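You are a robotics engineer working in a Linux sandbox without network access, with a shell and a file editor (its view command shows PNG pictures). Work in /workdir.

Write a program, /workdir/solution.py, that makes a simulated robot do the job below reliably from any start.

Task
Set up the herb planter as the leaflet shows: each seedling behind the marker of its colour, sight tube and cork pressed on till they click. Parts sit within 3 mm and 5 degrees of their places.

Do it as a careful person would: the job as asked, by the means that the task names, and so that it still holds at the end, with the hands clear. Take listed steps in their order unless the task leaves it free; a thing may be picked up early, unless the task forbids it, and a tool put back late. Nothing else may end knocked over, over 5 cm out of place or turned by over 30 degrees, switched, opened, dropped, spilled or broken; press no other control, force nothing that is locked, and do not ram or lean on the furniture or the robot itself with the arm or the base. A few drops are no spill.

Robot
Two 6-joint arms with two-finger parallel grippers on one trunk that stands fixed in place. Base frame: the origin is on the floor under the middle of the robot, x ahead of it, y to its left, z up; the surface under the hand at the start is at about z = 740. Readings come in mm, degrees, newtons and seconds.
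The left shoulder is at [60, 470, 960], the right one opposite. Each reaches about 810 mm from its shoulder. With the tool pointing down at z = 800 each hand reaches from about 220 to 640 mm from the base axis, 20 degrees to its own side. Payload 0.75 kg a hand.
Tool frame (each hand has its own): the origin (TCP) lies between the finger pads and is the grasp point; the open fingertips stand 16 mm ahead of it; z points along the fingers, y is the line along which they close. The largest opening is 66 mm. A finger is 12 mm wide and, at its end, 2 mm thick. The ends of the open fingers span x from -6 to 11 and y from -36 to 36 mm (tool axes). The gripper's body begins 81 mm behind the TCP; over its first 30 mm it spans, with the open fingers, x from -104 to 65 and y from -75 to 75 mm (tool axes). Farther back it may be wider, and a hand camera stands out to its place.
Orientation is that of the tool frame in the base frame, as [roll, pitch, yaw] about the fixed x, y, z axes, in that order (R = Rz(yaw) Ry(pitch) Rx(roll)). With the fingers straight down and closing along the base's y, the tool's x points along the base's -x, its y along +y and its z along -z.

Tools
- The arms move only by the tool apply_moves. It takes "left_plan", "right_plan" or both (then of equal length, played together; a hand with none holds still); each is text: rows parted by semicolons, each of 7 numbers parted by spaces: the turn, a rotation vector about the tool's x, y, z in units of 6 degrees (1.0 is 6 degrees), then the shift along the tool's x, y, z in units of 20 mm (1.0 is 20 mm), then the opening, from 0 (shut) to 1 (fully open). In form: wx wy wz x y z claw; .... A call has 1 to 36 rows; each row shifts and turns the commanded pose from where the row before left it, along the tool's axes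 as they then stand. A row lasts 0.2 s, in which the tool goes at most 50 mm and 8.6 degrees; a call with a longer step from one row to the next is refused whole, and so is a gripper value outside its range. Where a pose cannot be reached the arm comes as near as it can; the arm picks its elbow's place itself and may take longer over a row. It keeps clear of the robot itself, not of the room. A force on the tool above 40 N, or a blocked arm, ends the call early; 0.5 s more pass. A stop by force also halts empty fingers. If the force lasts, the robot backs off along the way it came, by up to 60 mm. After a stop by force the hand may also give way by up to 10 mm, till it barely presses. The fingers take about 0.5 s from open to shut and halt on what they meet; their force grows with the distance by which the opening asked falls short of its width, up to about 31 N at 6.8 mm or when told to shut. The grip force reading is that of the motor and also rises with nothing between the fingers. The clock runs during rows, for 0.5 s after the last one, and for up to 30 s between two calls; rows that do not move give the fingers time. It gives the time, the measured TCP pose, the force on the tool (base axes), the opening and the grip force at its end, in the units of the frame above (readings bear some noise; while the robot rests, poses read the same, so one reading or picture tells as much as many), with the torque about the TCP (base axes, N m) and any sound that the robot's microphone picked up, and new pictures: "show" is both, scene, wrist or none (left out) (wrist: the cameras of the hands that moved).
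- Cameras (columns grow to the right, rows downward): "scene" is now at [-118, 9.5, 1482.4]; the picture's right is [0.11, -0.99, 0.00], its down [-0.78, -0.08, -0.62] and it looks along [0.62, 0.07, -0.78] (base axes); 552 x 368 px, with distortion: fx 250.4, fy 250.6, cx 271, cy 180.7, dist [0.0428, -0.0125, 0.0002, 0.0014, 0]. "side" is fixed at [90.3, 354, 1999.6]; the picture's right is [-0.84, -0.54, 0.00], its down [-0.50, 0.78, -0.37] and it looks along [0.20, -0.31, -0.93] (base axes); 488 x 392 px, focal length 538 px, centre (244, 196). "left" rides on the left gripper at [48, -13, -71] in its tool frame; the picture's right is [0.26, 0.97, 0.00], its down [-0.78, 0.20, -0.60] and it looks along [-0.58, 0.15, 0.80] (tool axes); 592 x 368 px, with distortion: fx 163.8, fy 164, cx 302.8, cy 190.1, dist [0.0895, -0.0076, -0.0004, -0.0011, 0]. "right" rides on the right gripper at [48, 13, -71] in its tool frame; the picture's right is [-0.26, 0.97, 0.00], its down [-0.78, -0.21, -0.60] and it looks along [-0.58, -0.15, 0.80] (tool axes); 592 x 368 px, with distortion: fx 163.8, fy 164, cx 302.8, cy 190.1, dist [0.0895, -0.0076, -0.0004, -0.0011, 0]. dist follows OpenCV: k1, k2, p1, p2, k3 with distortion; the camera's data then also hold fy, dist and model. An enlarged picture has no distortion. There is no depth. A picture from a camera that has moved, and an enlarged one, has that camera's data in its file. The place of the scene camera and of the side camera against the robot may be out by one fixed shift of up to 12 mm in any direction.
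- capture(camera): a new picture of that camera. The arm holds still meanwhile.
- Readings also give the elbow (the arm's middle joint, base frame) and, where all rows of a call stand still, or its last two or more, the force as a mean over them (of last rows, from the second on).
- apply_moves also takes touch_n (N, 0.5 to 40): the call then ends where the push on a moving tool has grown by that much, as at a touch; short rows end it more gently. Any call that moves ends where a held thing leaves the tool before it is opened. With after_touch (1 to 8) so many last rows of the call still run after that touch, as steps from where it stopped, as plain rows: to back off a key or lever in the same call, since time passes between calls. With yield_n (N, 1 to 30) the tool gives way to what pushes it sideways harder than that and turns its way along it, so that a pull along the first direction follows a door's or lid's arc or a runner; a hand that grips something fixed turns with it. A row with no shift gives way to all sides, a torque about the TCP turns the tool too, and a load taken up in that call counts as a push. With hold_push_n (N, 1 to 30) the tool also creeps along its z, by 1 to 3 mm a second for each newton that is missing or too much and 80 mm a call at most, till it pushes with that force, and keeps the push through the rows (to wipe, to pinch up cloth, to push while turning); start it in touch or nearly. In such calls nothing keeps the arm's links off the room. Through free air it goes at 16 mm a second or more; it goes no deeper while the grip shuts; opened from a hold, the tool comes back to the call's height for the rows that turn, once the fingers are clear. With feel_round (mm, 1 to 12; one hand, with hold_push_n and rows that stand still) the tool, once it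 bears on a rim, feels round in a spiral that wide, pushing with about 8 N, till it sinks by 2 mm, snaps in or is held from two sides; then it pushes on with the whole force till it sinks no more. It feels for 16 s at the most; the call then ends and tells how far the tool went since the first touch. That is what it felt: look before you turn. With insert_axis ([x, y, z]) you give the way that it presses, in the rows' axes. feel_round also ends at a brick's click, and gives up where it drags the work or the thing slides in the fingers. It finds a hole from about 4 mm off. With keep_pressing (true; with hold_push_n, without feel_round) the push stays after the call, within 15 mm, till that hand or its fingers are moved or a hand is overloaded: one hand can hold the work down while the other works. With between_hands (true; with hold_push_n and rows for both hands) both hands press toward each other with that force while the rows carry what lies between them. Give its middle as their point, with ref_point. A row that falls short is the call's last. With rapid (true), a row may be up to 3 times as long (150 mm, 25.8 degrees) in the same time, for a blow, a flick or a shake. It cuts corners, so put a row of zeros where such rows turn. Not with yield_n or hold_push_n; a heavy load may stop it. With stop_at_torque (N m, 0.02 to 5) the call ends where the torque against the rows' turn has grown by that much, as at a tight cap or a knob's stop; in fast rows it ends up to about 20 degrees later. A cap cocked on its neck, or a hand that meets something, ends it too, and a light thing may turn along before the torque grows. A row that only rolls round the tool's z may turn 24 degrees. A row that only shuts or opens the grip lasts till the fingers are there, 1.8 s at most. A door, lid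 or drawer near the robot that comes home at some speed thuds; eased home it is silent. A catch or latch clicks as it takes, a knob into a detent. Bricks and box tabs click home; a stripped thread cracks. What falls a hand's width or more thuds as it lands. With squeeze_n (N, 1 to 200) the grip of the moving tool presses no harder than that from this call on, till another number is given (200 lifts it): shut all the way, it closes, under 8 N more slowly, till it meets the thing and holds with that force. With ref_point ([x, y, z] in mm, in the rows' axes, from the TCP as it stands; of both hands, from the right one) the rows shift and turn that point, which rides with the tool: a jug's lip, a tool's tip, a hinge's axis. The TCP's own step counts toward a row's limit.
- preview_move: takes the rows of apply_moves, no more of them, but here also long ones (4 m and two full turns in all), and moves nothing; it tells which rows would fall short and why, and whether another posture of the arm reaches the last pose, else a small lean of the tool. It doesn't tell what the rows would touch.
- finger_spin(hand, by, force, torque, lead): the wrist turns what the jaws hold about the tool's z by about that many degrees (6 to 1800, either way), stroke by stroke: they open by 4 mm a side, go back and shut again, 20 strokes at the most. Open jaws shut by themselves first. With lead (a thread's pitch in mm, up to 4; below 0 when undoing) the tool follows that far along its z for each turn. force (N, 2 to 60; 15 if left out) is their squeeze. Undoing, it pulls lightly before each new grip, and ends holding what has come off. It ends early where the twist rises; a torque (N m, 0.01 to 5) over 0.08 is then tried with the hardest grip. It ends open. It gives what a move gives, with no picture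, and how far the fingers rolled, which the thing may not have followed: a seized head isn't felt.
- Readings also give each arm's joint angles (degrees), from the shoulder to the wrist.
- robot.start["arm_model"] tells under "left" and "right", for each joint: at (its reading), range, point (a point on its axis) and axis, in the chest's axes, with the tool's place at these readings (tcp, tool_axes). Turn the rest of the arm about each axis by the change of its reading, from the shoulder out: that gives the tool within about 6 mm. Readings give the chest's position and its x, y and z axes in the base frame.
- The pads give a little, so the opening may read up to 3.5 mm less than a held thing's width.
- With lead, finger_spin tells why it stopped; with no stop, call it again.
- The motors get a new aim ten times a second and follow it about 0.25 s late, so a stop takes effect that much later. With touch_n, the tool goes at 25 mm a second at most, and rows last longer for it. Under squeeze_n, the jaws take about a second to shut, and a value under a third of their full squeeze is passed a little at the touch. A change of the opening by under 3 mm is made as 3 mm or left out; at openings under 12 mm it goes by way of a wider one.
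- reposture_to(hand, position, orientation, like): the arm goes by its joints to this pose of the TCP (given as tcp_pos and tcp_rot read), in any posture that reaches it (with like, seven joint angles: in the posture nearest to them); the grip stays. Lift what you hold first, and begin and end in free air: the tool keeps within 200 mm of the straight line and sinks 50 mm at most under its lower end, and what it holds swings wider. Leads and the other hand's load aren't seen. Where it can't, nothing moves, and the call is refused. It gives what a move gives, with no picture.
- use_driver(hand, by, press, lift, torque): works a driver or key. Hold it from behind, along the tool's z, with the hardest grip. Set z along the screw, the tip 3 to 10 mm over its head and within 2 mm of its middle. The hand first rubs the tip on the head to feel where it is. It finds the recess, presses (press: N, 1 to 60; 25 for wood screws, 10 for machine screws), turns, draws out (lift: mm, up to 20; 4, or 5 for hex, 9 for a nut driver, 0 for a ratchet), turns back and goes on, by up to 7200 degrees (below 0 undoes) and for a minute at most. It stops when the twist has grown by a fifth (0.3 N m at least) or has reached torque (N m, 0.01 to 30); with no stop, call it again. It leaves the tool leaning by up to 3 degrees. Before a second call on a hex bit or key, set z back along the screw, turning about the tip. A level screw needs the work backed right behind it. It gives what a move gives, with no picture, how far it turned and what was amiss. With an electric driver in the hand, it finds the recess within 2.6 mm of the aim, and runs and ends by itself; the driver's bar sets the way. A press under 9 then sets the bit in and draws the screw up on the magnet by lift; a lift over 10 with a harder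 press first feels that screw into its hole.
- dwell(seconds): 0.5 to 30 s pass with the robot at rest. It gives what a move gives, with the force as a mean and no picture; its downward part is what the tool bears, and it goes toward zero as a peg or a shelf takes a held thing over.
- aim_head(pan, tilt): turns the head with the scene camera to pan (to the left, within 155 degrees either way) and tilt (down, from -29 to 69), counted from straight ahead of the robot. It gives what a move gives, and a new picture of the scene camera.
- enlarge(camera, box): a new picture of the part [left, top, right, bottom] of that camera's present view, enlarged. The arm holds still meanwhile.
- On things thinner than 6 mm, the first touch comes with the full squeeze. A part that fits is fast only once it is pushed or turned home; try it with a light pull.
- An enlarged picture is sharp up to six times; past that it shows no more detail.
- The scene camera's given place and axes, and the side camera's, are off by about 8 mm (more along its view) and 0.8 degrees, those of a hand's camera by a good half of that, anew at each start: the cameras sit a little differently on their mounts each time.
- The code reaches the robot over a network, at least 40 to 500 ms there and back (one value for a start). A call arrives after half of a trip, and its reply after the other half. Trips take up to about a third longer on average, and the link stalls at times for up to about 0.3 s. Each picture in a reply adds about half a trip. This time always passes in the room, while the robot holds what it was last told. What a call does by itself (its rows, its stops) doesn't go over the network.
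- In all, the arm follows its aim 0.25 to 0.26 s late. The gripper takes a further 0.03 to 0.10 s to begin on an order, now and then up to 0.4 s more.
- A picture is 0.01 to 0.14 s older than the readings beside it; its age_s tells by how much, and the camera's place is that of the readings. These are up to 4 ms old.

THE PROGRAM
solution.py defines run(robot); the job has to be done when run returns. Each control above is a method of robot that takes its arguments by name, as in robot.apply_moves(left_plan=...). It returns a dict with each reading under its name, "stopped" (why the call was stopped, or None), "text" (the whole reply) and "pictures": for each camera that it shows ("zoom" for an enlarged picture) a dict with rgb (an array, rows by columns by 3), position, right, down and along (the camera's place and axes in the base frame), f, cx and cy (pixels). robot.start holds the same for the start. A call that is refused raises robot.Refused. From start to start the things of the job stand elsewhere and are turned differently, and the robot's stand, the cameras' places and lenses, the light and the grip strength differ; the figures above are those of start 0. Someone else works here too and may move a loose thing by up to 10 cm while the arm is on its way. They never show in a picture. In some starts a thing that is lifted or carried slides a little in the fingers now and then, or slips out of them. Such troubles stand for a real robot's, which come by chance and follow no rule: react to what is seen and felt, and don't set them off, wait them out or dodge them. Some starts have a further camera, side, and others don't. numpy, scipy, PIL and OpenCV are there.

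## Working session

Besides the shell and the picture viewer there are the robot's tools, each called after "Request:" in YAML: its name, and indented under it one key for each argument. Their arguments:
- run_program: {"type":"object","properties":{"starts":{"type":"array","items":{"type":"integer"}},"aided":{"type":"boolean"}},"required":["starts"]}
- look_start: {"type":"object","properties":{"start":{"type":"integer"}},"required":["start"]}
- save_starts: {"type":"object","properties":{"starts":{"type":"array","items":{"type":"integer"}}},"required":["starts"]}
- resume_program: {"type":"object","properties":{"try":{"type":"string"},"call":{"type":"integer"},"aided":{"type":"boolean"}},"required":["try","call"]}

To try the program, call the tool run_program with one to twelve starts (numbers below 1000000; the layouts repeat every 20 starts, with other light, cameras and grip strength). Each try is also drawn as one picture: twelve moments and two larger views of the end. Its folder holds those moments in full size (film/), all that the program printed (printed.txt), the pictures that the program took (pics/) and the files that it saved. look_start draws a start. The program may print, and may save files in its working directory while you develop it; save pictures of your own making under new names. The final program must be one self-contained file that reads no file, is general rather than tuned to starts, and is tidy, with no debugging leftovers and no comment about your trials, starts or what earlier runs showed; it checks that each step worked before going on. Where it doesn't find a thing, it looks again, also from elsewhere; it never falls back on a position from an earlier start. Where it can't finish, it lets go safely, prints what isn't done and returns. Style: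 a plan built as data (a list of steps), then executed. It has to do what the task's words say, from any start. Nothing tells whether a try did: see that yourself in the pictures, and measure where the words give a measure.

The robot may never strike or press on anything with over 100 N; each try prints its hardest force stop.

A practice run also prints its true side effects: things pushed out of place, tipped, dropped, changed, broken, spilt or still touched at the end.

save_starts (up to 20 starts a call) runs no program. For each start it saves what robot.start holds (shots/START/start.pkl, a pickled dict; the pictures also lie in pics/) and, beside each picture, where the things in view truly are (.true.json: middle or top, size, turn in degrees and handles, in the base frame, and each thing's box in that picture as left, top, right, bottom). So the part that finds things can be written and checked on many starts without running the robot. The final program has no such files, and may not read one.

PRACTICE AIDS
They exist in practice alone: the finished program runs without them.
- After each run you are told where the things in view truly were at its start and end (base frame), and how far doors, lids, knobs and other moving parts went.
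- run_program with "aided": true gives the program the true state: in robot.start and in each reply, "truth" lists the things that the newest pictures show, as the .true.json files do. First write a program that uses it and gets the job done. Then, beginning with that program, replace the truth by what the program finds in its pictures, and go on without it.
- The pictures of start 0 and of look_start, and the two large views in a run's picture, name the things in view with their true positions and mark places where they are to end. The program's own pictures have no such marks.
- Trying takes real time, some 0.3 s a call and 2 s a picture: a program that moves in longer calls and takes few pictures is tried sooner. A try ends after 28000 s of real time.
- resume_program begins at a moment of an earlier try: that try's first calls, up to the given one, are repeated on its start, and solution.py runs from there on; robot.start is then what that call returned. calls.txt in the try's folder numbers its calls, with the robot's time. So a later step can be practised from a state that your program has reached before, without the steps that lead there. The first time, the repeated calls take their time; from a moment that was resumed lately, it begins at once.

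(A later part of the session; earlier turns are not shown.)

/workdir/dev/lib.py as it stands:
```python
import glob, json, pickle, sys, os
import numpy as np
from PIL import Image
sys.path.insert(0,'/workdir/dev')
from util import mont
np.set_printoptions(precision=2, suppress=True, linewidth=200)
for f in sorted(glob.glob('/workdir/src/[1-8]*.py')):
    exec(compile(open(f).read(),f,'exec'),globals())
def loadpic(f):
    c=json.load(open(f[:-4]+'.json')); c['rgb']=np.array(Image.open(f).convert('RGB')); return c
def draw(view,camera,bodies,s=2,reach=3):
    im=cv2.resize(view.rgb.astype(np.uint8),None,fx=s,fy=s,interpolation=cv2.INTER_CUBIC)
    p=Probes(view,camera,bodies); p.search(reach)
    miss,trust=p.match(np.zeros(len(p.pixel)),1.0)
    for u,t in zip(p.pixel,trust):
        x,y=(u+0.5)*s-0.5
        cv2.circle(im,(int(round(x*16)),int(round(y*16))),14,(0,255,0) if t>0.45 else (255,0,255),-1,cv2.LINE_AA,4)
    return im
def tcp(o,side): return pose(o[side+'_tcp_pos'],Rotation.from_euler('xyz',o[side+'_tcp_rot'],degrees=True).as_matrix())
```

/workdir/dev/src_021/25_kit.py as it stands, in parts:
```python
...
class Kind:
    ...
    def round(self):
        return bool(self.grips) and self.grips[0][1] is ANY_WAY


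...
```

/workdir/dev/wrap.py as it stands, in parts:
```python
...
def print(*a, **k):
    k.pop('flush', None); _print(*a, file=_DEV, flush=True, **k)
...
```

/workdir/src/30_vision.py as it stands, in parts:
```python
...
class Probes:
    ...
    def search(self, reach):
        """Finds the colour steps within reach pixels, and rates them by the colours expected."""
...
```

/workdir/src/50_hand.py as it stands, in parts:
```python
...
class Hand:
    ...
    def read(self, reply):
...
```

```bash
cd /workdir/dev; ./lg 023_start11 200 600 | grep -v "fit\|line_up" | awk '{printf "%s | ", $0} /off/ && ++n%2==0 {print ""}' | sed 's/gap 54.0//g' | cut -c1-260 | head -40; for r in 0 10 14 6; do echo == $r; ./lg 023_start$r 0 400 | awk '/PUT deck/{p=1} /FETCH tube/{p=0} p' | grep -v fit; done
```

```text
#200 sink 3 [0.2 0.3 -0.5 0 0.5 0.5] F [2.2 -0.2 1] | #203 off [-1 0.4 5.4 0.2 0.8 -0.3]  F [2.2 -0.2 1] | #207 off [-0.4 -1 11.8 -0.4 -0.2 0.9]  F [6.7 -5.9 -2.8] | 
#212 sink 3 [0.8 -0.5 1.3 0.4 -1 0] F [-1.3 -0.2 -0.4] | #215 off [1.2 0.3 8.1 0.3 -1.1 0.2]  F [-1.3 -0.2 -0.4] | #219 off [1.2 0.3 10.9 -0.2 -0.5 -0.1]  F [-4.2 2.6 -2.7] | 
#223 sink 3 [0.6 0.1 -0.9 -0.4 -0.1 0.3] F [1.5 -1.7 -0.2] | #226 off [-0.3 -0.5 6.1 -0.3 0.1 0]  F [1.5 -1.7 -0.2] | #230 off [1.6 -1.7 12.4 0.1 -0.7 0]  F [2 -1.3 -4.1] | 
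#242 sink 3 [-1.3 0.7 0.6 0.7 -0.2 0.1] F [1.5 -1.2 -0.3] | #245 off [-1.8 1.2 7.3 0.7 0.1 -0.9]  F [1.5 -1.2 -0.3] | #249 off [1.7 0.3 12.5 -0.2 -0.2 1]  F [7.1 -5.5 -2.8] | 
#255 sink 3 [1.8 0.4 0.5 -0.2 -0.5 0.3] F [-4.2 4.5 -1.3] | #258 off [1.2 -0.4 7.6 -0.2 -0.5 0.4]  F [-4.2 4.5 -1.3] | #262 off [1.4 -1.4 14.7 -0.3 -0.7 -0.3]  F [1.8 -1.3 -5.4] | 
#266 sink 3 [-0.9 0.7 3.1 -0.3 -0.3 -0.2] F [-5.9 5.8 -1.1] | #269 off [-0.4 0.2 10 -0.4 -0.3 -0.1]  F [-5.9 5.8 -1.1] | #273 off [1.4 0 11.7 -0.4 -0.6 0.2]  F [-3.4 3.3 -2.9] | 
#286 sink 3 [0.6 0.1 0.2 0.2 0.1 0.4] F [-2.6 3.2 1.9] | #289 off [-0.5 0.4 6.6 0.3 0 0.2]  F [-2.6 3.2 1.9] | deck: the deck does not go into its place | #294 survey missing ['deck'] cork 0.57 |  TILTED bamboo deck [284.0, 278.0, 1008.0] -89.0 18 | #294 PUT s
#300 off [-0.9 -1.1 1 0.2 -0.1 0.1]  F [-3 3.7 5.2] | #305 off [-1 -1.5 0.7 0.1 0 -0.1] gap 65.9 F [0.8 -1.5 -2.9] | 
#305 FETCH deck [449.7 -14.8 752] lean 0 left h0 t20 t 417.5 | #312 sink 1 [-0.8 0.4 -0.5 0.2 -0.4 -0.1] F [-2.1 4.4 2.3] | #313 shut 54.0 | #316 PUT stop (np.float64(-45.0), np.float64(-20.0), np.float64(0.0))  h0 t20 | #319 off [-0.3 0.4 20.4 0 0 0.2]  F [-0
#327 off [-0.2 -0.3 0.8 0 0 -0.4] gap 65.9 F [0.8 -0.6 -2.2] | #327 FETCH deck [450.5 -13.6 752] lean 0 left h0 t20 t 448.0 | #337 sink 1 [-0.8 0.3 0.7 -0.1 0.3 -0.1] F [-3.2 3.3 2] | #338 shut 54.0 | #341 PUT deck  h0 t19 | #345 off [4 6.1 35.6 0.7 0.5 1.1]  
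#349 off [-0.4 -2.9 35.9 -0.4 -0.2 -0.3]  F [5.6 -3.9 -0.4] | #351 sink 1 [-0.6 0.6 -7.3 0.6 0 -0.1] F [-3.6 2.8 -1.1] | #354 off [0.4 1 21.2 0.7 0 0.2]  F [-3.6 2.8 -1.1] | 
#358 off [-2.9 -2 7.8 -0.1 0 -0.5]  F [1.6 -1.6 -0.9] | #364 sink 3 [-0.5 0 -0.1 0.3 0 -0.3] F [-3.3 2.8 5.1] | #367 off [-1 0.1 7.1 0.4 -0.1 -1]  F [-3.3 2.8 5.1] | 
#371 off [1.4 -0.6 8.8 -0.3 -0.3 0.3]  F [6.1 -4.6 -1.7] | #380 sink 3 [2.3 -1.2 1 -0.1 -0.3 0.4] F [-6.7 5.4 2] | #383 off [3.3 -0.6 7.7 0.1 -0.7 0.8]  F [-6.7 5.4 2] | 
#387 off [0 -1.1 10.5 -0.1 -0.2 0.1]  F [6.1 -5.8 -3.4] | #397 sink 3 [0.2 1 1.3 -0.1 -0.4 0.2] F [-3.5 4.2 1.9] | #400 off [0 1 8.1 -0.1 -0.1 0]  F [-3.5 4.2 1.9] | 
#404 off [-1.6 0.2 8 0.2 -0.1 -0.2]  F [-0.2 0.3 -4.2] | #416 sink 3 [2.2 -2.2 1.8 -0.1 0.1 0] F [-4.9 4.2 2.3] | #419 off [3.1 -2 8.4 -0.1 -0.2 0.2]  F [-4.9 4.2 2.3] | 
#423 off [1.5 -1.1 12.2 -0.1 -0.1 0]  F [7.5 -6.7 -3.4] | #433 sink 3 [2.1 -1.9 2.8 -0.6 -0.6 0] F [2 -1.9 0.1] | #436 off [1.5 -1.9 9.6 -0.7 -0.6 -0.2]  F [2 -1.9 0.1] | 
#440 off [1.1 -1.5 16.4 -0.8 -1 -0.1]  F [5.2 -4.4 -3.1] | #450 sink 3 [1.5 -1.7 1.2 -0.1 -0.4 0.1] F [-5.9 4.3 0] | #453 off [1.1 -1.1 8.7 -0.3 -0.5 -0.1]  F [-5.9 4.3 0] | 
#457 off [1.2 -0.3 12.1 0 -0.2 0.1]  F [0.9 -0.4 -4.2] | #465 sink 3 [1.6 -1.3 2.3 -0.2 -0.1 -0.1] F [-5 4.1 0.6] | #468 off [2.1 -1.9 8.2 0 -0.1 0.2]  F [-5 4.1 0.6] | 
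#472 off [1.6 -0.8 13.8 -0.3 -0.1 0.2]  F [7.9 -6.1 -1.2] | #478 sink 3 [0.8 -1.8 3.2 -0.2 -0.3 0] F [-0.1 0 0.3] | #481 off [0.7 -1.3 10.3 -0.4 -0.4 -0.2]  F [-0.1 0 0.3] | 
#485 off [0.2 -3.3 14.1 -0.2 -0.8 0]  F [3.1 -2.4 -2.9] | #493 sink 3 [0.7 2 -0.1 0.6 0 0.3] F [-3.7 2.6 2.8] | #496 off [-0.5 1.5 7 0.6 -0.2 0.1]  F [-3.7 2.6 2.8] | 
#500 off [2.1 -0.4 12.4 0.1 -0.4 0.2]  F [0.5 -1.1 -3.7] | #512 sink 3 [0.2 -2.1 3 -0.5 -0.1 -0.1] F [-4 3.4 0.1] | #515 off [0.5 -2.7 9.5 -0.5 0 -0.2]  F [-4 3.4 0.1] | 
#519 off [-1.1 -1.1 15.1 -0.6 -0.2 -0.1]  F [7.2 -5.6 -2.2] | #528 sink 3 [2.7 -1.3 2 -0.5 -0.8 0.2] F [-4.3 4.2 1] | #531 off [2.5 -0.4 8.5 -0.3 -0.9 0.4]  F [-4.3 4.2 1] | 
deck: the deck does not go into its place | #536 survey missing ['deck']  |  TILTED bamboo deck [283.0, 276.0, 1006.0] -90.0 18 | #536 PUT deck  h1 t19 | #540 off [-2.9 0.9 35.3 0.7 1 0.8]  F [-4.3 3.8 -0.2] | #544 off [2.4 -4 39.4 -0.8 -0.6 -0.3]  F [5.1 -4.6
#547 sink 2 [-1.5 1.2 -6.3 0.7 0.6 -0.2] F [-3.1 2.8 0.1] | #550 off [-0.6 1.2 21.9 0.9 0.7 0]  F [-3.1 2.8 0.1] | #554 off [-1.1 -0.3 11.7 -0.2 -0.2 -0.7]  F [4.8 -4.3 -1.5] | 
#556 sink 1 [-0.7 -0.4 -5.4 -0.3 0.3 -0.1] F [-6.2 5.5 0.5] | #559 off [-0.3 -0.3 1.2 0 0.3 0]  F [-6.2 5.5 0.5] | #563 off [0.7 -0.6 0.2 0.3 0 0.2]  F [-0.9 1 12] | 
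#568 off [0.8 -0.3 0.8 0.2 -0.1 0.2] gap 65.9 F [0.4 -1 -2.9] | #568 FETCH tube [599.5 208.6 752] lean 0 left h-25 t20 t 736.3 | #576 sink 2 [0.7 -1.9 -0.8 -0.4 -0.2 0.1] F [0.7 -1.1 2.6] | #577 shut 24.8 | #580 PUT sight tube gap 24.8 h-34 t19 | #583 off [-0.
#586 off [0.1 0.9 13.1 0.8 -0.1 -0.3] gap 24.8 F [-5.5 4 0.1] | #591 sink 3 [-1.1 -0.1 -4.2 0.9 0.5 -0.1] F [0.8 -0.8 4] | #593 off [-0.3 -0.7 2.1 0.8 0.5 -0.2] gap 24.8 F [0.8 -0.8 4] | 
#596 off [-0.2 -0.7 2 0 -0.4 0] gap 24.8 F [5.2 -4.1 1.4] | 
== 0
#62 PUT deck gap 28.6 h0 t25
#66 off [2.3 1.5 40.1 0 0.2 0.1] gap 28.6 F [-1.2 0.4 -0.3]
#70 off [-0.9 -2.6 33.7 -0.5 -0.2 -0.2] gap 28.6 F [5.4 -6.6 -2]
#72 line_up 2 [0.5 0.4 0 0.3 -0.4 0] up 4.8
#73 sink 1 [0.5 1.6 -5.5 0.7 -0.3 0.2] F [-5.7 6.1 -0.9]
#76 off [0.4 1.9 23.6 0.6 -0.2 0.1] gap 28.6 F [-5.7 6.1 -0.9]
#80 off [1.1 -0.8 12.8 -0.3 -0.3 0.5] gap 28.6 F [-0.8 0.2 1.2]
#83 line_up 3 [0.3 0.3 0 -0.1 0 0.3] up 4.2
#86 sink 3 [-0.3 0.7 -4.4 0.4 0.2 -0.1] F [-3.8 5.1 0.2]
#89 off [-0.6 0.6 2.5 0.8 -0.4 -0.2] gap 28.9 F [-3.8 5.1 0.2]
#93 off [0.5 -0.1 0.4 0.1 0.2 0] gap 28.9 F [-0.6 -2.9 9.5]
#98 off [0.6 -0.4 0.1 0.1 0.4 0] gap 41.9 F [1.3 -1.8 -2.9]
== 10
#61 PUT deck gap 28.8 h-0 t25
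#65 off [1.9 3.1 38.1 0.1 1 0.2] gap 28.8 F [-4.7 5 -0.8]
#69 off [0.6 -0.9 33.2 -0.2 -0.7 0.1] gap 28.8 F [5.9 -5.4 -2.4]
#69 line_up 0 [-0.1 -0.3 0 0.1 -0.4 0.1] up 4.2
#72 sink 3 [-0.3 -0.4 -2.4 -0.2 -0.7 -0.2] F [0.5 -1.4 0.8]
#75 off [-0.2 -0.5 27.3 -0.1 -1.1 -0.1] gap 28.8 F [0.5 -1.4 0.8]
#79 off [1 -0.7 30.1 -0.6 -0.7 -0.3] gap 28.8 F [-2.8 3.4 -2.7]
#82 line_up 3 [0.5 -0.6 0 0.1 0.3 0] up 12.1
#85 sink 3 [-2 1.5 -4.4 0.5 0.6 -0.2] F [1.9 -1.1 -0.3]
#88 off [-2.4 1.8 24.4 0.5 0.7 -0.3] gap 28.8 F [1.9 -1.1 -0.3]
#92 off [0.7 -0.7 15.5 -0.4 -0.6 0] gap 28.8 F [0.4 -0.5 0.5]
#100 line_up 8 [-0.2 -0.5 0 -0.3 -0.4 -0.1] up 5.0
#101 sink 1 [-1.2 1.1 -3.9 -0.1 -0.3 0] F [-3.8 3.8 0.7]
#104 off [-1.6 0.8 3.3 0 0.1 -0.2] gap 28.8 F [-3.8 3.8 0.7]
#108 off [-0.3 -0.3 1.3 -0.2 0 0.1] gap 28.8 F [-5.1 4.2 3.3]
#113 off [0.4 -0.7 0.5 0.1 0.1 -0.1] gap 41.9 F [2.3 -1.7 -2.9]
== 14
#162 PUT deck gap 28.5 h1 t15
#166 off [2.6 0.6 39 -0.4 0.4 0] gap 28.3 F [-3.8 -3.8 -0.4]
#170 off [-0.1 1.1 30.6 0.3 0.1 0.3] gap 28.3 F [7 7.6 -2.2]
#173 line_up 3 [0.2 -0.5 0 0 -0.2 -0.3] up 9.4
#176 sink 3 [-0.5 -1.1 -2.8 -0.1 0 -0.1] F [-3.3 -2.6 -0.2]
#179 off [-0.7 -1 26 -0.1 0.1 -0.2] gap 28.3 F [-3.3 -2.6 -0.2]
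#183 off [0.4 0.5 15.9 0.1 0.1 -0.5] gap 28.3 F [-0.1 -1.3 0.2]
#185 line_up 2 [0.4 0.1 0 -0.1 0.2 0.2] up 2.7
#187 sink 2 [-1.1 -0.9 -3.7 -0.3 0.1 0] F [-1.6 -1.3 -0.7]
#190 off [-1 -1.1 3.5 -0.2 -0.1 -0.2] gap 28.3 F [-1.6 -1.3 -0.7]
#194 off [0.3 0.6 0.8 0.1 -0.1 0.1] gap 28.3 F [-7.7 -7.3 4.9]
#199 off [0.5 1.3 0.7 -0.1 0.2 -0.1] gap 41.4 F [0.6 0.7 -2.6]
== 6
#87 PUT deck gap 53.8 h-1 t20
#91 off [1.4 3.9 35.7 0.6 0.7 1.1] gap 53.8 F [-4 1.3 0.8]
#95 off [-0.6 -2.3 33.7 -0.3 0.1 -0.5] gap 53.8 F [7.1 -4.3 -2.1]
#100 line_up 5 [0.7 0.1 0 0.3 -0.2 0.2] up 2.0
#102 sink 2 [0.3 0.8 -4.4 0.5 0.2 0.2] F [-4.8 2.9 -0.4]
#105 off [1.5 0.5 25.9 0.3 -0.2 0.3] gap 53.8 F [-4.8 2.9 -0.4]
#109 off [-0.6 -0.2 9.6 -0.2 0 -0.5] gap 53.8 F [1.1 -1.2 0]
#114 line_up 5 [-0.1 0.1 0 0.3 0 -0.2] up 5.4
#117 sink 3 [0.3 0.5 0 0.3 -0.2 -0.3] F [-1.1 -1 8.8]
#120 off [-1.1 0.4 7.6 0.3 0.4 -1] gap 53.8 F [-1.1 -1 8.8]
#124 off [0 0.1 8.9 -0.1 0 -0.1] gap 53.8 F [8.2 -5 -2.8]
#125 line_up 1 [0.4 0.1 0 -0.2 -0.3 0.2] up 2.0
#128 sink 3 [1.2 -1.3 1.9 -0.4 -0.5 0.1] F [-2.4 0.5 3]
#131 off [1.4 -1.2 8.9 -0.5 -0.8 0.2] gap 53.8 F [-2.4 0.5 3]
#135 off [2.4 -1.6 12.7 -0.1 -0.9 0.3] gap 53.8 F [-2.1 0.9 -0.8]
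#136 line_up 1 [0.3 -0.2 0 0.8 0 0] up 7.8
#137 sink 1 [-0.8 -0.4 -4.3 0.5 0.2 0] F [-3.1 2.4 0.1]
#140 off [-1.4 -0.1 2 0.8 0.4 -0.1] gap 53.8 F [-3.1 2.4 0.1]
#144 off [-0.8 -1.1 0.8 0.2 0.2 -0.1] gap 53.8 F [4.1 -3 3.2]
#149 off [-0.4 -0.4 -0.2 0 2.1 -0.4] gap 65.8 F [4.9 -3.2 -2.6]
```

```bash
cd /workdir/dev; python3 show.py 023_start11 163 164 172 175 176 2>&1 | tail -1; python3 show.py 023_start11 162 163 175 176 2>&1 | tail -1
```

```text
IndexError: list index out of range
```

View /workdir/dev/o.png

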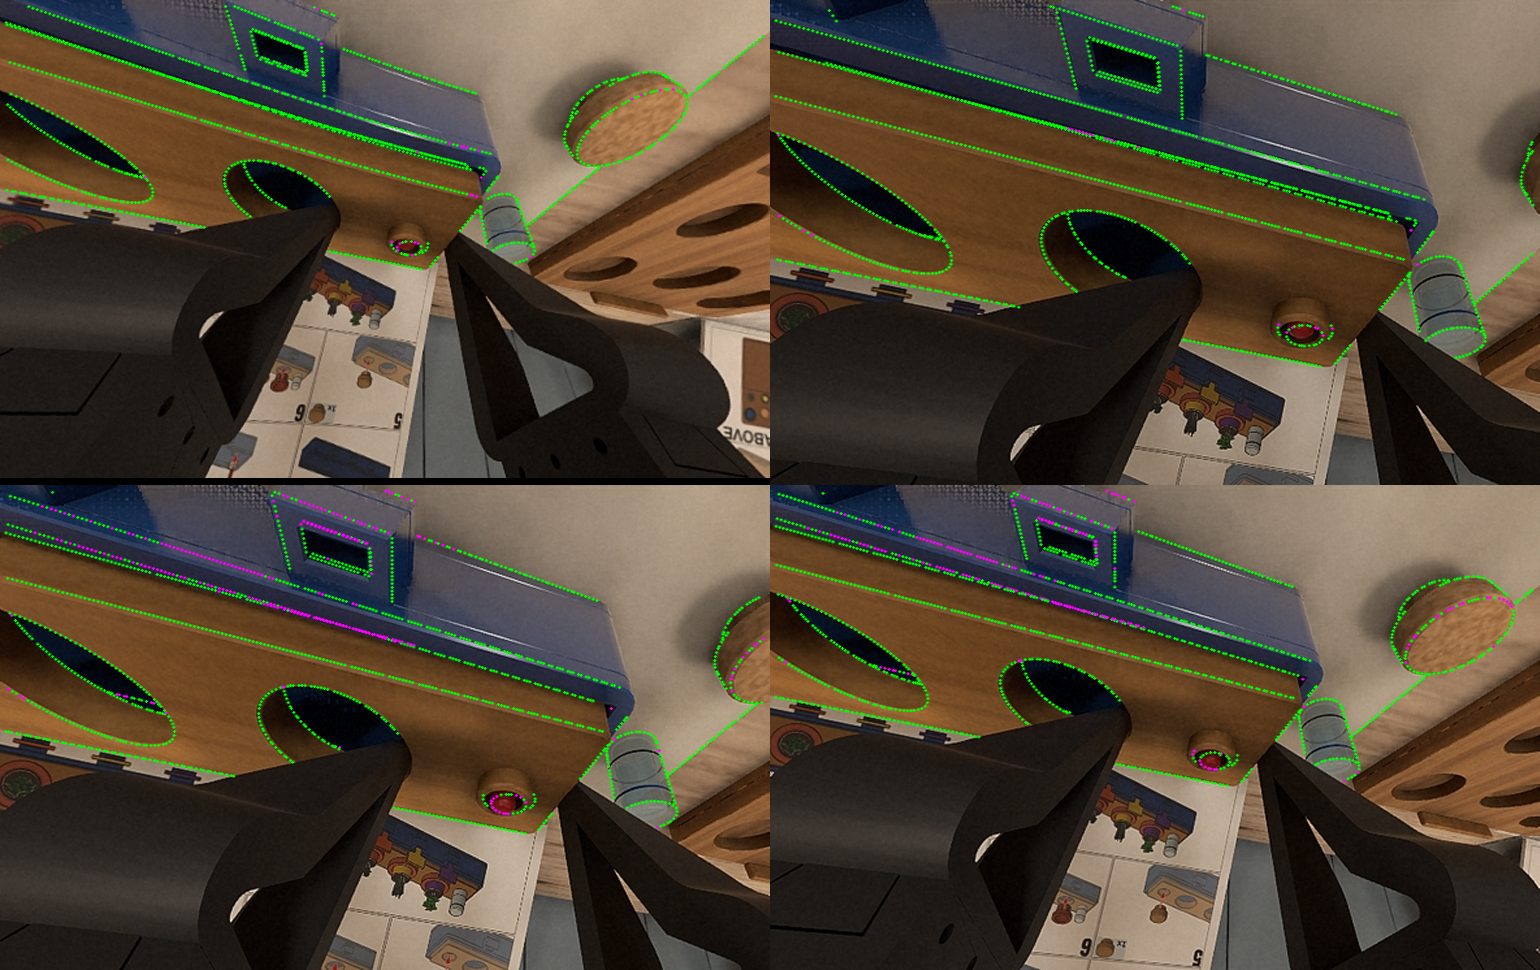

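```bash
cd /workdir/dev; cat > pecks.py <<'E'
import glob,re,sys
from collections import defaultdict
T=defaultdict(list)
for pat in sys.argv[1:]:
  for d in sorted(glob.glob('/workdir/runs/'+pat)):
    try: L=open(d+'/dev.txt').read().split('\n')
    except: continue
    cur=None
    for l in L:
        m=re.search(r'PUT (\S+( \S+)?) .*gap (\S+)',l)
        if m:
            n=l.split('PUT ')[1].split('  ')[0].split(' (')[0].split()[-1]; n+='' if n!='deck' else str(round(float(m.group(3))/10))
            cur=[0]; T[n].append((d.split('start')[1],cur))
        elif 'FETCH' in l or 'PRESS' in l: cur=None
        elif cur and 'line_up' in l: cur[0]+=1
for k,v in T.items(): print(k,' '.join('%s:%d'%(a,b[0]) if b[0]>1+k.startswith('deck') else '.' for a,b in v))
E
python3 pecks.py '02*' '019*'; cat t30.py; ./lg 023_start6 0 90 | grep -v "fit\|line_up"; ./lg 023_start8 0 90 | grep -v "line_up" | tail -32
```

```text
float . . . . . . 14:7 . . .
deck3 . 3:3 . 10:3 .
tube 1:3 3:2 . . . . 6:2
stop . . . . . . . . . . . . . . . . . .
cork . 3:2 . 10:2 . . 6:4
marker 1:11 1:11 1:11 . . . 3:11 3:4 . . . 0:7 . 14:5 . . . 6:8
pot . . . . . . . . . . . . 6:2 . .
seedling . . . . . . . . . . . . . . 11:2 . . . . . . . .
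deck5 11:12 11:12 . 6:4
from t16 import *
for shift in sorted(set(SHIFT.values())):
    b,H=world(shift);print('shift',shift)
    for h in H: h.angles=h.swing(h.angles,h.home,40)[-1]
    for step in PLAN:
        for k in range(3):
            t=time.time()
            p=max([p for p in b.parts if p.name==step.kind and p.step is None],key=lambda p:p.pose[1,3])
            grip,spin,place,last=next_carry(b,H,p,step);h=grip.hand
            A,B=p.pose@spin@grip.tool,b.seat(place)@last@grip.tool
            print('  ',step.name,'->',place.name,np.array(place.at) if place is not step else '',h.side,desc(A),desc(B),'%.0f %.0f'%(norm(h.gauge.arm(A)),norm(h.gauge.arm(B))),h.gauge.posture(A).round(),h.gauge.posture(B).round(),'%.1fs'%(time.time()-t))
            p.pose=b.seat(place)
            if place is step: p.step=step;break
        if step.clicks:
            T=stances(b,p,p.pose,touches_on(p.kind,H),HOVER);g=min(T,key=lambda g:g.cost+T[g][0]);A=p.pose@T[g][1]@g.tool
            print('     press',g.hand.side,desc(A),'%.1f'%T[g][0],'%.0f'%norm(g.hand.gauge.arm(A)))
#7 survey missing [] 
#13 calibrated left [47.7 -14.4 -75.7] 0.75 true-read [-3.8 -5.2 1.4 -1.9 0.8 2.2]
#20 calibrated right [37.1 14.7 -62.7] 0.71 true-read [-4.2 -5.4 -1.2 -1.9 -0.7 -0.9]
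#20 FETCH float [488.3 240.9 752] lean 0 left h-26 t20 t 48.3
#28 sink 1 [0.4 -0.1 -2.1 0.4 0.1 -0.1] F [-2.9 1.2 0.2]
#29 shut 6.7
#32 PUT float gap 6.7 h-35 t19
#35 off [-1.2 0.5 51.7 0 -0.1 0.4] gap 6.7 F [-6.7 3.2 -0.6]
#38 off [0.4 -0.6 28 -0.5 -0.9 -0.1] gap 6.7 F [0.1 0.3 0.9]
#39 sink 1 [-1.5 -0.1 -3.9 -0.3 -0.1 0] F [-5.6 2.1 1.4]
#41 off [-1.3 -0.5 20.3 -0.5 -0.6 -0.1] gap 6.7 F [-5.6 2.1 1.4]
#44 off [1.2 -2.3 -0.9 -0.6 -0.4 0.2] gap 6.7 F [-7.5 4.8 2.8]
#49 off [-0.2 -2.3 0.6 -1.4 -2.7 0] gap 19.9 F [3.7 -1 -2]
#49 FETCH deck [491.5 40.9 752] lean 0 left h-1 t20 t 95.4
#57 sink 1 [0.4 -0.8 0.5 -0.2 -0.6 -0.1] F [-2.2 0.9 0.9]
#58 shut 54.0
#61 PUT stop (np.float64(-45.0), np.float64(-20.0), np.float64(0.0)) gap 54.0 h-1 t20
#64 off [-4.7 1.1 13.1 0.2 0.7 -0.3] gap 54.0 F [-1.2 1 0.5]
#67 off [4.2 -0.6 0.9 0.1 -0.5 0.4] gap 54.0 F [-2.3 2.6 1.5]
#72 off [4.4 -0.9 0.1 0.2 0 0.3] gap 66.1 F [0.4 -0.8 -3.2]
deck: the deck does not sit in its place
#76 survey missing [] 
#76 FETCH deck [486.9 20.7 752.1] lean 0 left h-0 t20 t 135.2
#83 sink 1 [-0.3 0.4 -0.4 -0.1 -0.1 -0.1] F [-2 2.6 1.9]
#84 shut 53.8
#87 PUT deck gap 53.8 h-1 t20
#35 off [-6.7 8.4 56.1 9.6 10.7 0.3] gap 6.7 F [-6.8 4.5 -0.2]
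#38 fit2 left d=[-0.3 -0.1 -0.1 -0.1 0.1 -0.2] 0.89 | trough [-0.1 0 0 0 0 0.1] 1657/0.93 | float [2.7 -0.1 2.4 -0.1 0.1 0.2] 253/0.98
#38 off [-3 0.6 21.9 0.3 0.2 -0.7] gap 6.7 F [6.2 -4.3 -2]
#48 sink 2 [-1.9 -1.1 -3.8 -0.5 0.4 -0.1] F [-1.6 1.4 2]
#50 fit1 left d=[0.2 0.1 -0.2 0 0 -0.1] 0.88 | trough [0 0.2 0 0 0 0] 1708/0.91 | float [-0.1 0 0.4 -0.1 0.1 0.2] 249/0.97
#50 off [-1.5 -1.1 19.8 -0.3 0.4 -0.3] gap 6.7 F [-1.6 1.4 2]
#53 fit1 left d=[-1.3 0.1 0.1 -0.1 -0.4 0.1] 0.85 | trough [-1.2 0 0 0 0 -0.2] 1257/0.90 | float [0.7 -0.1 -0.3 0 -1.2 0.1] 146/0.98
#53 off [0.6 -2.4 -0.2 -1 -1.4 -0.1] gap 6.7 F [-1.3 0.2 3.4]
#58 fit1 left d=[0.4 0.2 0 0 0.1 -0.2] 0.88 | float [0 0.6 0.1 -0.3 -0.5 0] 206/0.96
#58 off [0.6 -2 0 -1.4 -1.9 -0.3] gap 19.7 F [0.6 -0.1 -2.3]
#58 FETCH deck [455.3 -49.8 752] lean 0 left h1 t30 t 95.8
#60 fit1 left d=[0.3 -0.7 -0.4 0 0.3 0.1] 0.92 | deck [-0.6 -0.4 0 0 0 -0.1] 505/0.88
#64 fit1 left d=[0.2 -0.3 -0.1 0 0.2 0.2] 0.82 | deck [0 -0.1 0 0 0 -0.4] 991/0.68
#66 sink 2 [-0.3 0.1 0.1 -0.2 0.2 0.3] F [-0.3 -1.1 1.1]
#67 shut 54.0
#69 fit2 left d=[-1.5 -1.7 1.3 -0.2 0.2 0] 0.95 | deck [-0.1 0.4 -0.4 -0.3 -0.3 -0.2] 816/0.82
#70 PUT stop (np.float64(-45.0), np.float64(70.0), np.float64(0.0)) gap 54.0 h1 t30
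#73 fit2 left d=[-0.3 1.2 0.8 0.3 0.7 0.3] 0.83 | board [0 0 0 0 0 0] 96/0.97 | deck [0.2 0.2 -0.3 0.3 -0.1 -0.1] 1096/0.86
#73 off [-3.4 4.4 14.7 0 0.9 -0.2] gap 54.0 F [0.5 0 0.2]
#76 fit2 left d=[-0.5 0.5 0.6 -0.7 0.1 0.1] 0.85 | board [0 0 0 0 0 0] 143/0.88 | deck [-0.1 0.2 -0.2 -0.3 1.4 0.5] 1072/0.88
#76 off [4.3 -3 13.7 -0.2 0.1 -0.5] gap 54.0 F [-9.2 9.5 21]
#77 push 5 [-0.6 0.3 -2 0.9 -0.2 -1.1] F [6.3 -5.9 6.4]
#79 fit1 left d=[-0.2 0.9 -0.7 -0.7 -0.3 -0.1] 0.85 | board [0 0 0 0 0 0] 91/0.87 | deck [0.1 0.1 0 -0.1 -0.1 -0.2] 1089/0.85
#79 off [-0.2 0.4 11.9 0.7 -0.4 -0.9] gap 54.0 F [6.3 -5.9 6.4]
deck: the deck sticks on the way to its seat
#84 survey missing ['deck'] 
 TILTED bamboo deck [288.0, 283.0, 1004.0] -91.0 30
#84 PUT stop (np.float64(-45.0), np.float64(70.0), np.float64(0.0)) gap 54.0 h1 t31
#87 fit1 left d=[0.3 1.2 -0.6 -0.6 -0.3 -0.3] 0.88 | board [0 0 0 0 0 0] 84/0.89 | deck [0 0 -0.1 -0.1 -0.1 0] 1097/0.83
#87 off [-1.1 1.2 12.3 0.2 -0.5 -0.4] gap 54.0 F [-0.7 -0.4 5.7]
#90 fit2 left d=[-0.5 0.3 0.2 -0.1 0.1 -0.1] 0.88 | board [0 0 0 0 0 0] 126/0.96 | deck [-0.1 0 0 0 1 0.2] 1081/0.87
#90 off [2.5 -4.7 12.8 -0.1 -0.5 -1.2] gap 54.0 F [-9 9.1 20.5]
```

```bash
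cd /workdir/dev; ./lg 023_start6 690 790 | W=260 cat | tail -70
```

```text
#690 fit1 right d=[0.1 0 -0.5 0.1 0.1 0.1] 0.83 | trough [0 0 0 0 0 -0.1] 1349/0.82 | chives marker [-0.1 0 0.1 0.1 0.2 0.1] 330/0.99
#690 off [1.3 -0.5 17.7 0 0 -0.3] gap 34.7 F [-0.3 0.5 3.4]
#693 fit1 right d=[0.1 -0.1 0.4 0 0.3 0] 0.79 | trough [0 0 0 0 0 0] 1355/0.82 | chives marker [0 0 -0.1 0.1 -0.2 0] 325/0.99
#693 off [0.8 0 21.5 0.2 0 -0.4] gap 34.7 F [4.6 5.6 -3.5]
#702 line_up 9 [-0.1 -0.1 0 0.1 -0.4 0] up 10.7
#705 sink 3 [1.5 2 3.3 0.6 -1 0.3] F [-1.3 -2.8 1.1]
#707 fit1 right d=[0.3 0.1 -0.2 0 -0.1 0] 0.85 | trough [-0.1 0 0 0 0 0] 1348/0.88 | chives marker [0 0.1 -0.1 0.1 0 -0.1] 317/0.97
#707 off [2.5 2.1 21.1 0.5 -1 0.2] gap 34.7 F [-1.3 -2.8 1.1]
#710 fit1 right d=[-0.1 -0.2 0.3 0 0 0] 0.81 | trough [0 0 0 0 0 0] 1162/0.82 | chives marker [0 0 0.1 -0.1 -0.1 0] 304/0.99
#710 off [2.2 3.3 30.5 0.8 -1 0.4] gap 34.7 F [5.4 6.6 -3.3]
#713 line_up 3 [-0.2 -0.2 0 0.5 0.4 -0.2] up 13.6
#716 sink 3 [-0.2 -1.4 0.7 -0.1 0.2 0.1] F [-2.2 -3.3 1.9]
#718 fit1 right d=[-0.1 0.2 -0.6 0.1 0 0.1] 0.85 | trough [0 -0.1 0 0 0 -0.1] 1322/0.84 | chives marker [0 0 -0.1 0 0.1 0.1] 343/0.99
#718 off [-1.1 -1 18.1 0.1 0.3 0.1] gap 34.7 F [-2.2 -3.3 1.9]
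#721 fit1 right d=[0.1 0.3 0.5 -0.1 0.1 -0.1] 0.82 | trough [0 -0.1 0 0 0 0.1] 1341/0.84 | chives marker [0 0 0.1 0 0 0] 331/0.99
#721 off [-0.2 -0.5 20.9 -0.1 0.2 0] gap 34.7 F [-2.8 -5.7 -0.9]
#725 line_up 4 [0.2 -0.1 0 0.1 0.1 -0.2] up 6.9
#728 sink 3 [-0.3 0.1 -0.8 0.2 0.1 0] F [-1.8 -2.2 2]
#730 fit1 right d=[0 -0.3 -0.3 0 0 0] 0.82 | trough [0 0.1 0 0 0 0] 1346/0.79 | chives marker [0.1 0 -0.2 0 -0.9 -0.2] 344/0.95
#730 off [0.2 0.4 16.9 0.2 -0.7 0.1] gap 34.7 F [-1.8 -2.2 2]
#733 fit1 right d=[-0.4 0.2 0.5 0 -0.3 -0.1] 0.68 | trough [0.1 -0.1 0 0 0 0.1] 1317/0.65 | chives marker [0 0 0.2 -0.2 0.8 0.1] 318/0.99
#733 off [0.1 0.6 24.7 0.5 0.2 -0.2] gap 34.7 F [0 -0.1 -2.3]
#737 line_up 4 [-0.3 -0.3 0 -0.4 0.7 -0.2] up 14.8
#740 sink 3 [-1.2 -0.7 0.2 -0.4 0.8 -0.4] F [0.5 2 3]
#742 fit1 right d=[0.2 -0.4 -0.5 0 0 0.1] 0.84 | trough [-0.1 0.1 0 0 0 -0.1] 1331/0.88 | chives marker [-0.1 0 0.1 0.1 0 0] 344/0.98
#742 off [-0.8 -1.9 17.7 -0.5 0.8 -0.4] gap 34.7 F [0.5 2 3]
#745 fit1 right d=[0 0.2 0.2 0 0.4 0] 0.84 | trough [0 -0.1 0 0 0 0] 1318/0.86 | chives marker [0 -0.1 -0.1 -0.1 0.1 0] 321/0.99
#745 off [0.1 0.6 24.3 0.5 0.4 -0.1] gap 34.7 F [6.2 9.9 -2.5]
#750 line_up 5 [0.3 -0.4 0 0.1 -0.3 -0.1] up 13.2
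#753 sink 3 [-1.2 -1.7 -2.9 -0.2 0.1 -0.1] F [-2.5 -2.8 1.4]
#755 fit1 right d=[0.1 0.2 0 0 0 0] 0.84 | trough [0 0 0 0 0 0] 1298/0.85 | chives marker [-0.1 0 0.3 -0.1 3.9 0.7] 333/0.99
#755 off [-2.9 -0.8 15.1 -0.3 4 -0.4] gap 34.7 F [-2.5 -2.8 1.4]
#758 fit3 right d=[0.5 -1.4 -8.2 0.3 0.1 0.8] 0.51 | trough [0 0 0 0 0 -0.1] 1284/0.48 | ?pot 45/0.16 | ?tube 24/0.35 | chives marker [0.1 -0.1 -0.3 0.5 11.5 1.4] 276/0.94
#758 off [-3.3 0.6 7.3 -0.7 10.3 -1] gap 34.4 F [-1.8 -1.7 7.3]
#759 push 5 [-4.1 -0.5 -15.9 1.5 3.1 -0.7] F [7.5 9 0.3]
#761 fit3 right d=[-12.3 -8.5 11 0 -0.6 1.9] 0.40 | trough [0.4 0.3 0 0 0 -0.2] 1145/0.51 | ?pot 117/0.26 | ?pot 77/0.28 | ?chives seedling 50/0.00 | ?basil marker 230/0.32 | ?tube 24/0.15 |
#761 off [-4.1 -0.5 -8.7 1.4 3.2 -0.7] gap 34.4 F [7.5 9 0.3]
chives marker: the right camera does not show the chives marker where it was
 #762 ['stops so far: 1, the hardest at 40 N', 'stopped in row 6 (right hand): the force on the tool passed its limit at 40 N (the readings are from after the stop); the commanded pose is no
chives marker: stopped in row 6 (right hand): the force on the tool passed its limit at 40 N (the readings are from after the stop); the commanded pose is now the measured one
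 #763 ['stops so far: 2, the hardest at 40 N', 'stopped in row 7 (right hand): the arm was blocked; the commanded pose is now the measured one']
chives marker: stopped in row 7 (right hand): the arm was blocked; the commanded pose is now the measured one
 #764 ['stops so far: 3, the hardest at 40 N', 'stopped in row 7 (right hand): the force on the tool passed its limit at 40 N (the readings are from after the stop); the commanded pose is no
chives marker: stopped in row 7 (right hand): the force on the tool passed its limit at 40 N (the readings are from after the stop); the commanded pose is now the measured one
 #765 ['stops so far: 3, the hardest at 40 N', 'stopped in row 7 (right hand): the held thing left the tool; the commanded pose is now the measured one']
chives marker: the chives marker has slipped out of the right hand
 #766 ['stops so far: 3, the hardest at 40 N']
 #767 ['stops so far: 3, the hardest at 40 N']
#770 survey missing ['chives marker'] float 0.00
chives marker: no chives marker is in sight
#773 survey missing ['chives marker'] float 0.00
Not done: ['chives marker', 'parsley marker']
level float [570.0, 127.0, 792.0] -97.0 0 [759.0, 825.0]
bamboo deck [576.0, 4.0, 807.0] -87.0 0 [796.0, 819.0]
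slotted plant pot [573.0, 73.0, 805.0] -65.0 0 [786.0, 824.0]
basil seedling [574.0, 73.0, 828.0] -97.0 0 [790.0, 867.0]
basil marker [528.0, 71.0, 807.0] -87.0 0 [780.0, 834.0]
slotted plant pot [577.0, 4.0, 805.0] -20.0 0 [786.0, 824.0]
chives seedling [577.0, 4.0, 835.0] -42.0 0 [790.0, 880.0]
chives marker [530.0, 2.0, 807.0] -85.0 0 [780.0, 834.0]
slotted plant pot [580.0, -67.0, 805.0] -64.0 0 [786.0, 824.0]
parsley seedling [580.0, -67.0, 825.0] -44.0 0 [790.0, 860.0]
parsley marker [556.0, -168.0, 779.0] -90.0 0 [752.0, 806.0]
clear sight tube [570.0, 126.0, 835.0] -88.0 0 [812.0, 857.0]
cork stopper [582.0, -119.0, 813.0] -162.0 0 [800.0, 826.0]
green index cap [412.0, -452.0, 747.0] -90.0 0 [740.0, 754.0]
red index cap [412.0, -512.0, 747.0] -90.0 0 [740.0, 754.0]
knurled gland nut [433.0, -275.0, 747.0] -90.0 0 [740.0, 755.0]
#773 END real 1643s cpu 451s
```

```bash
cd /workdir/dev; python3 show.py 023_start6 754 755 757 758 2>&1 | tail -1
```

```text
(no output)
```

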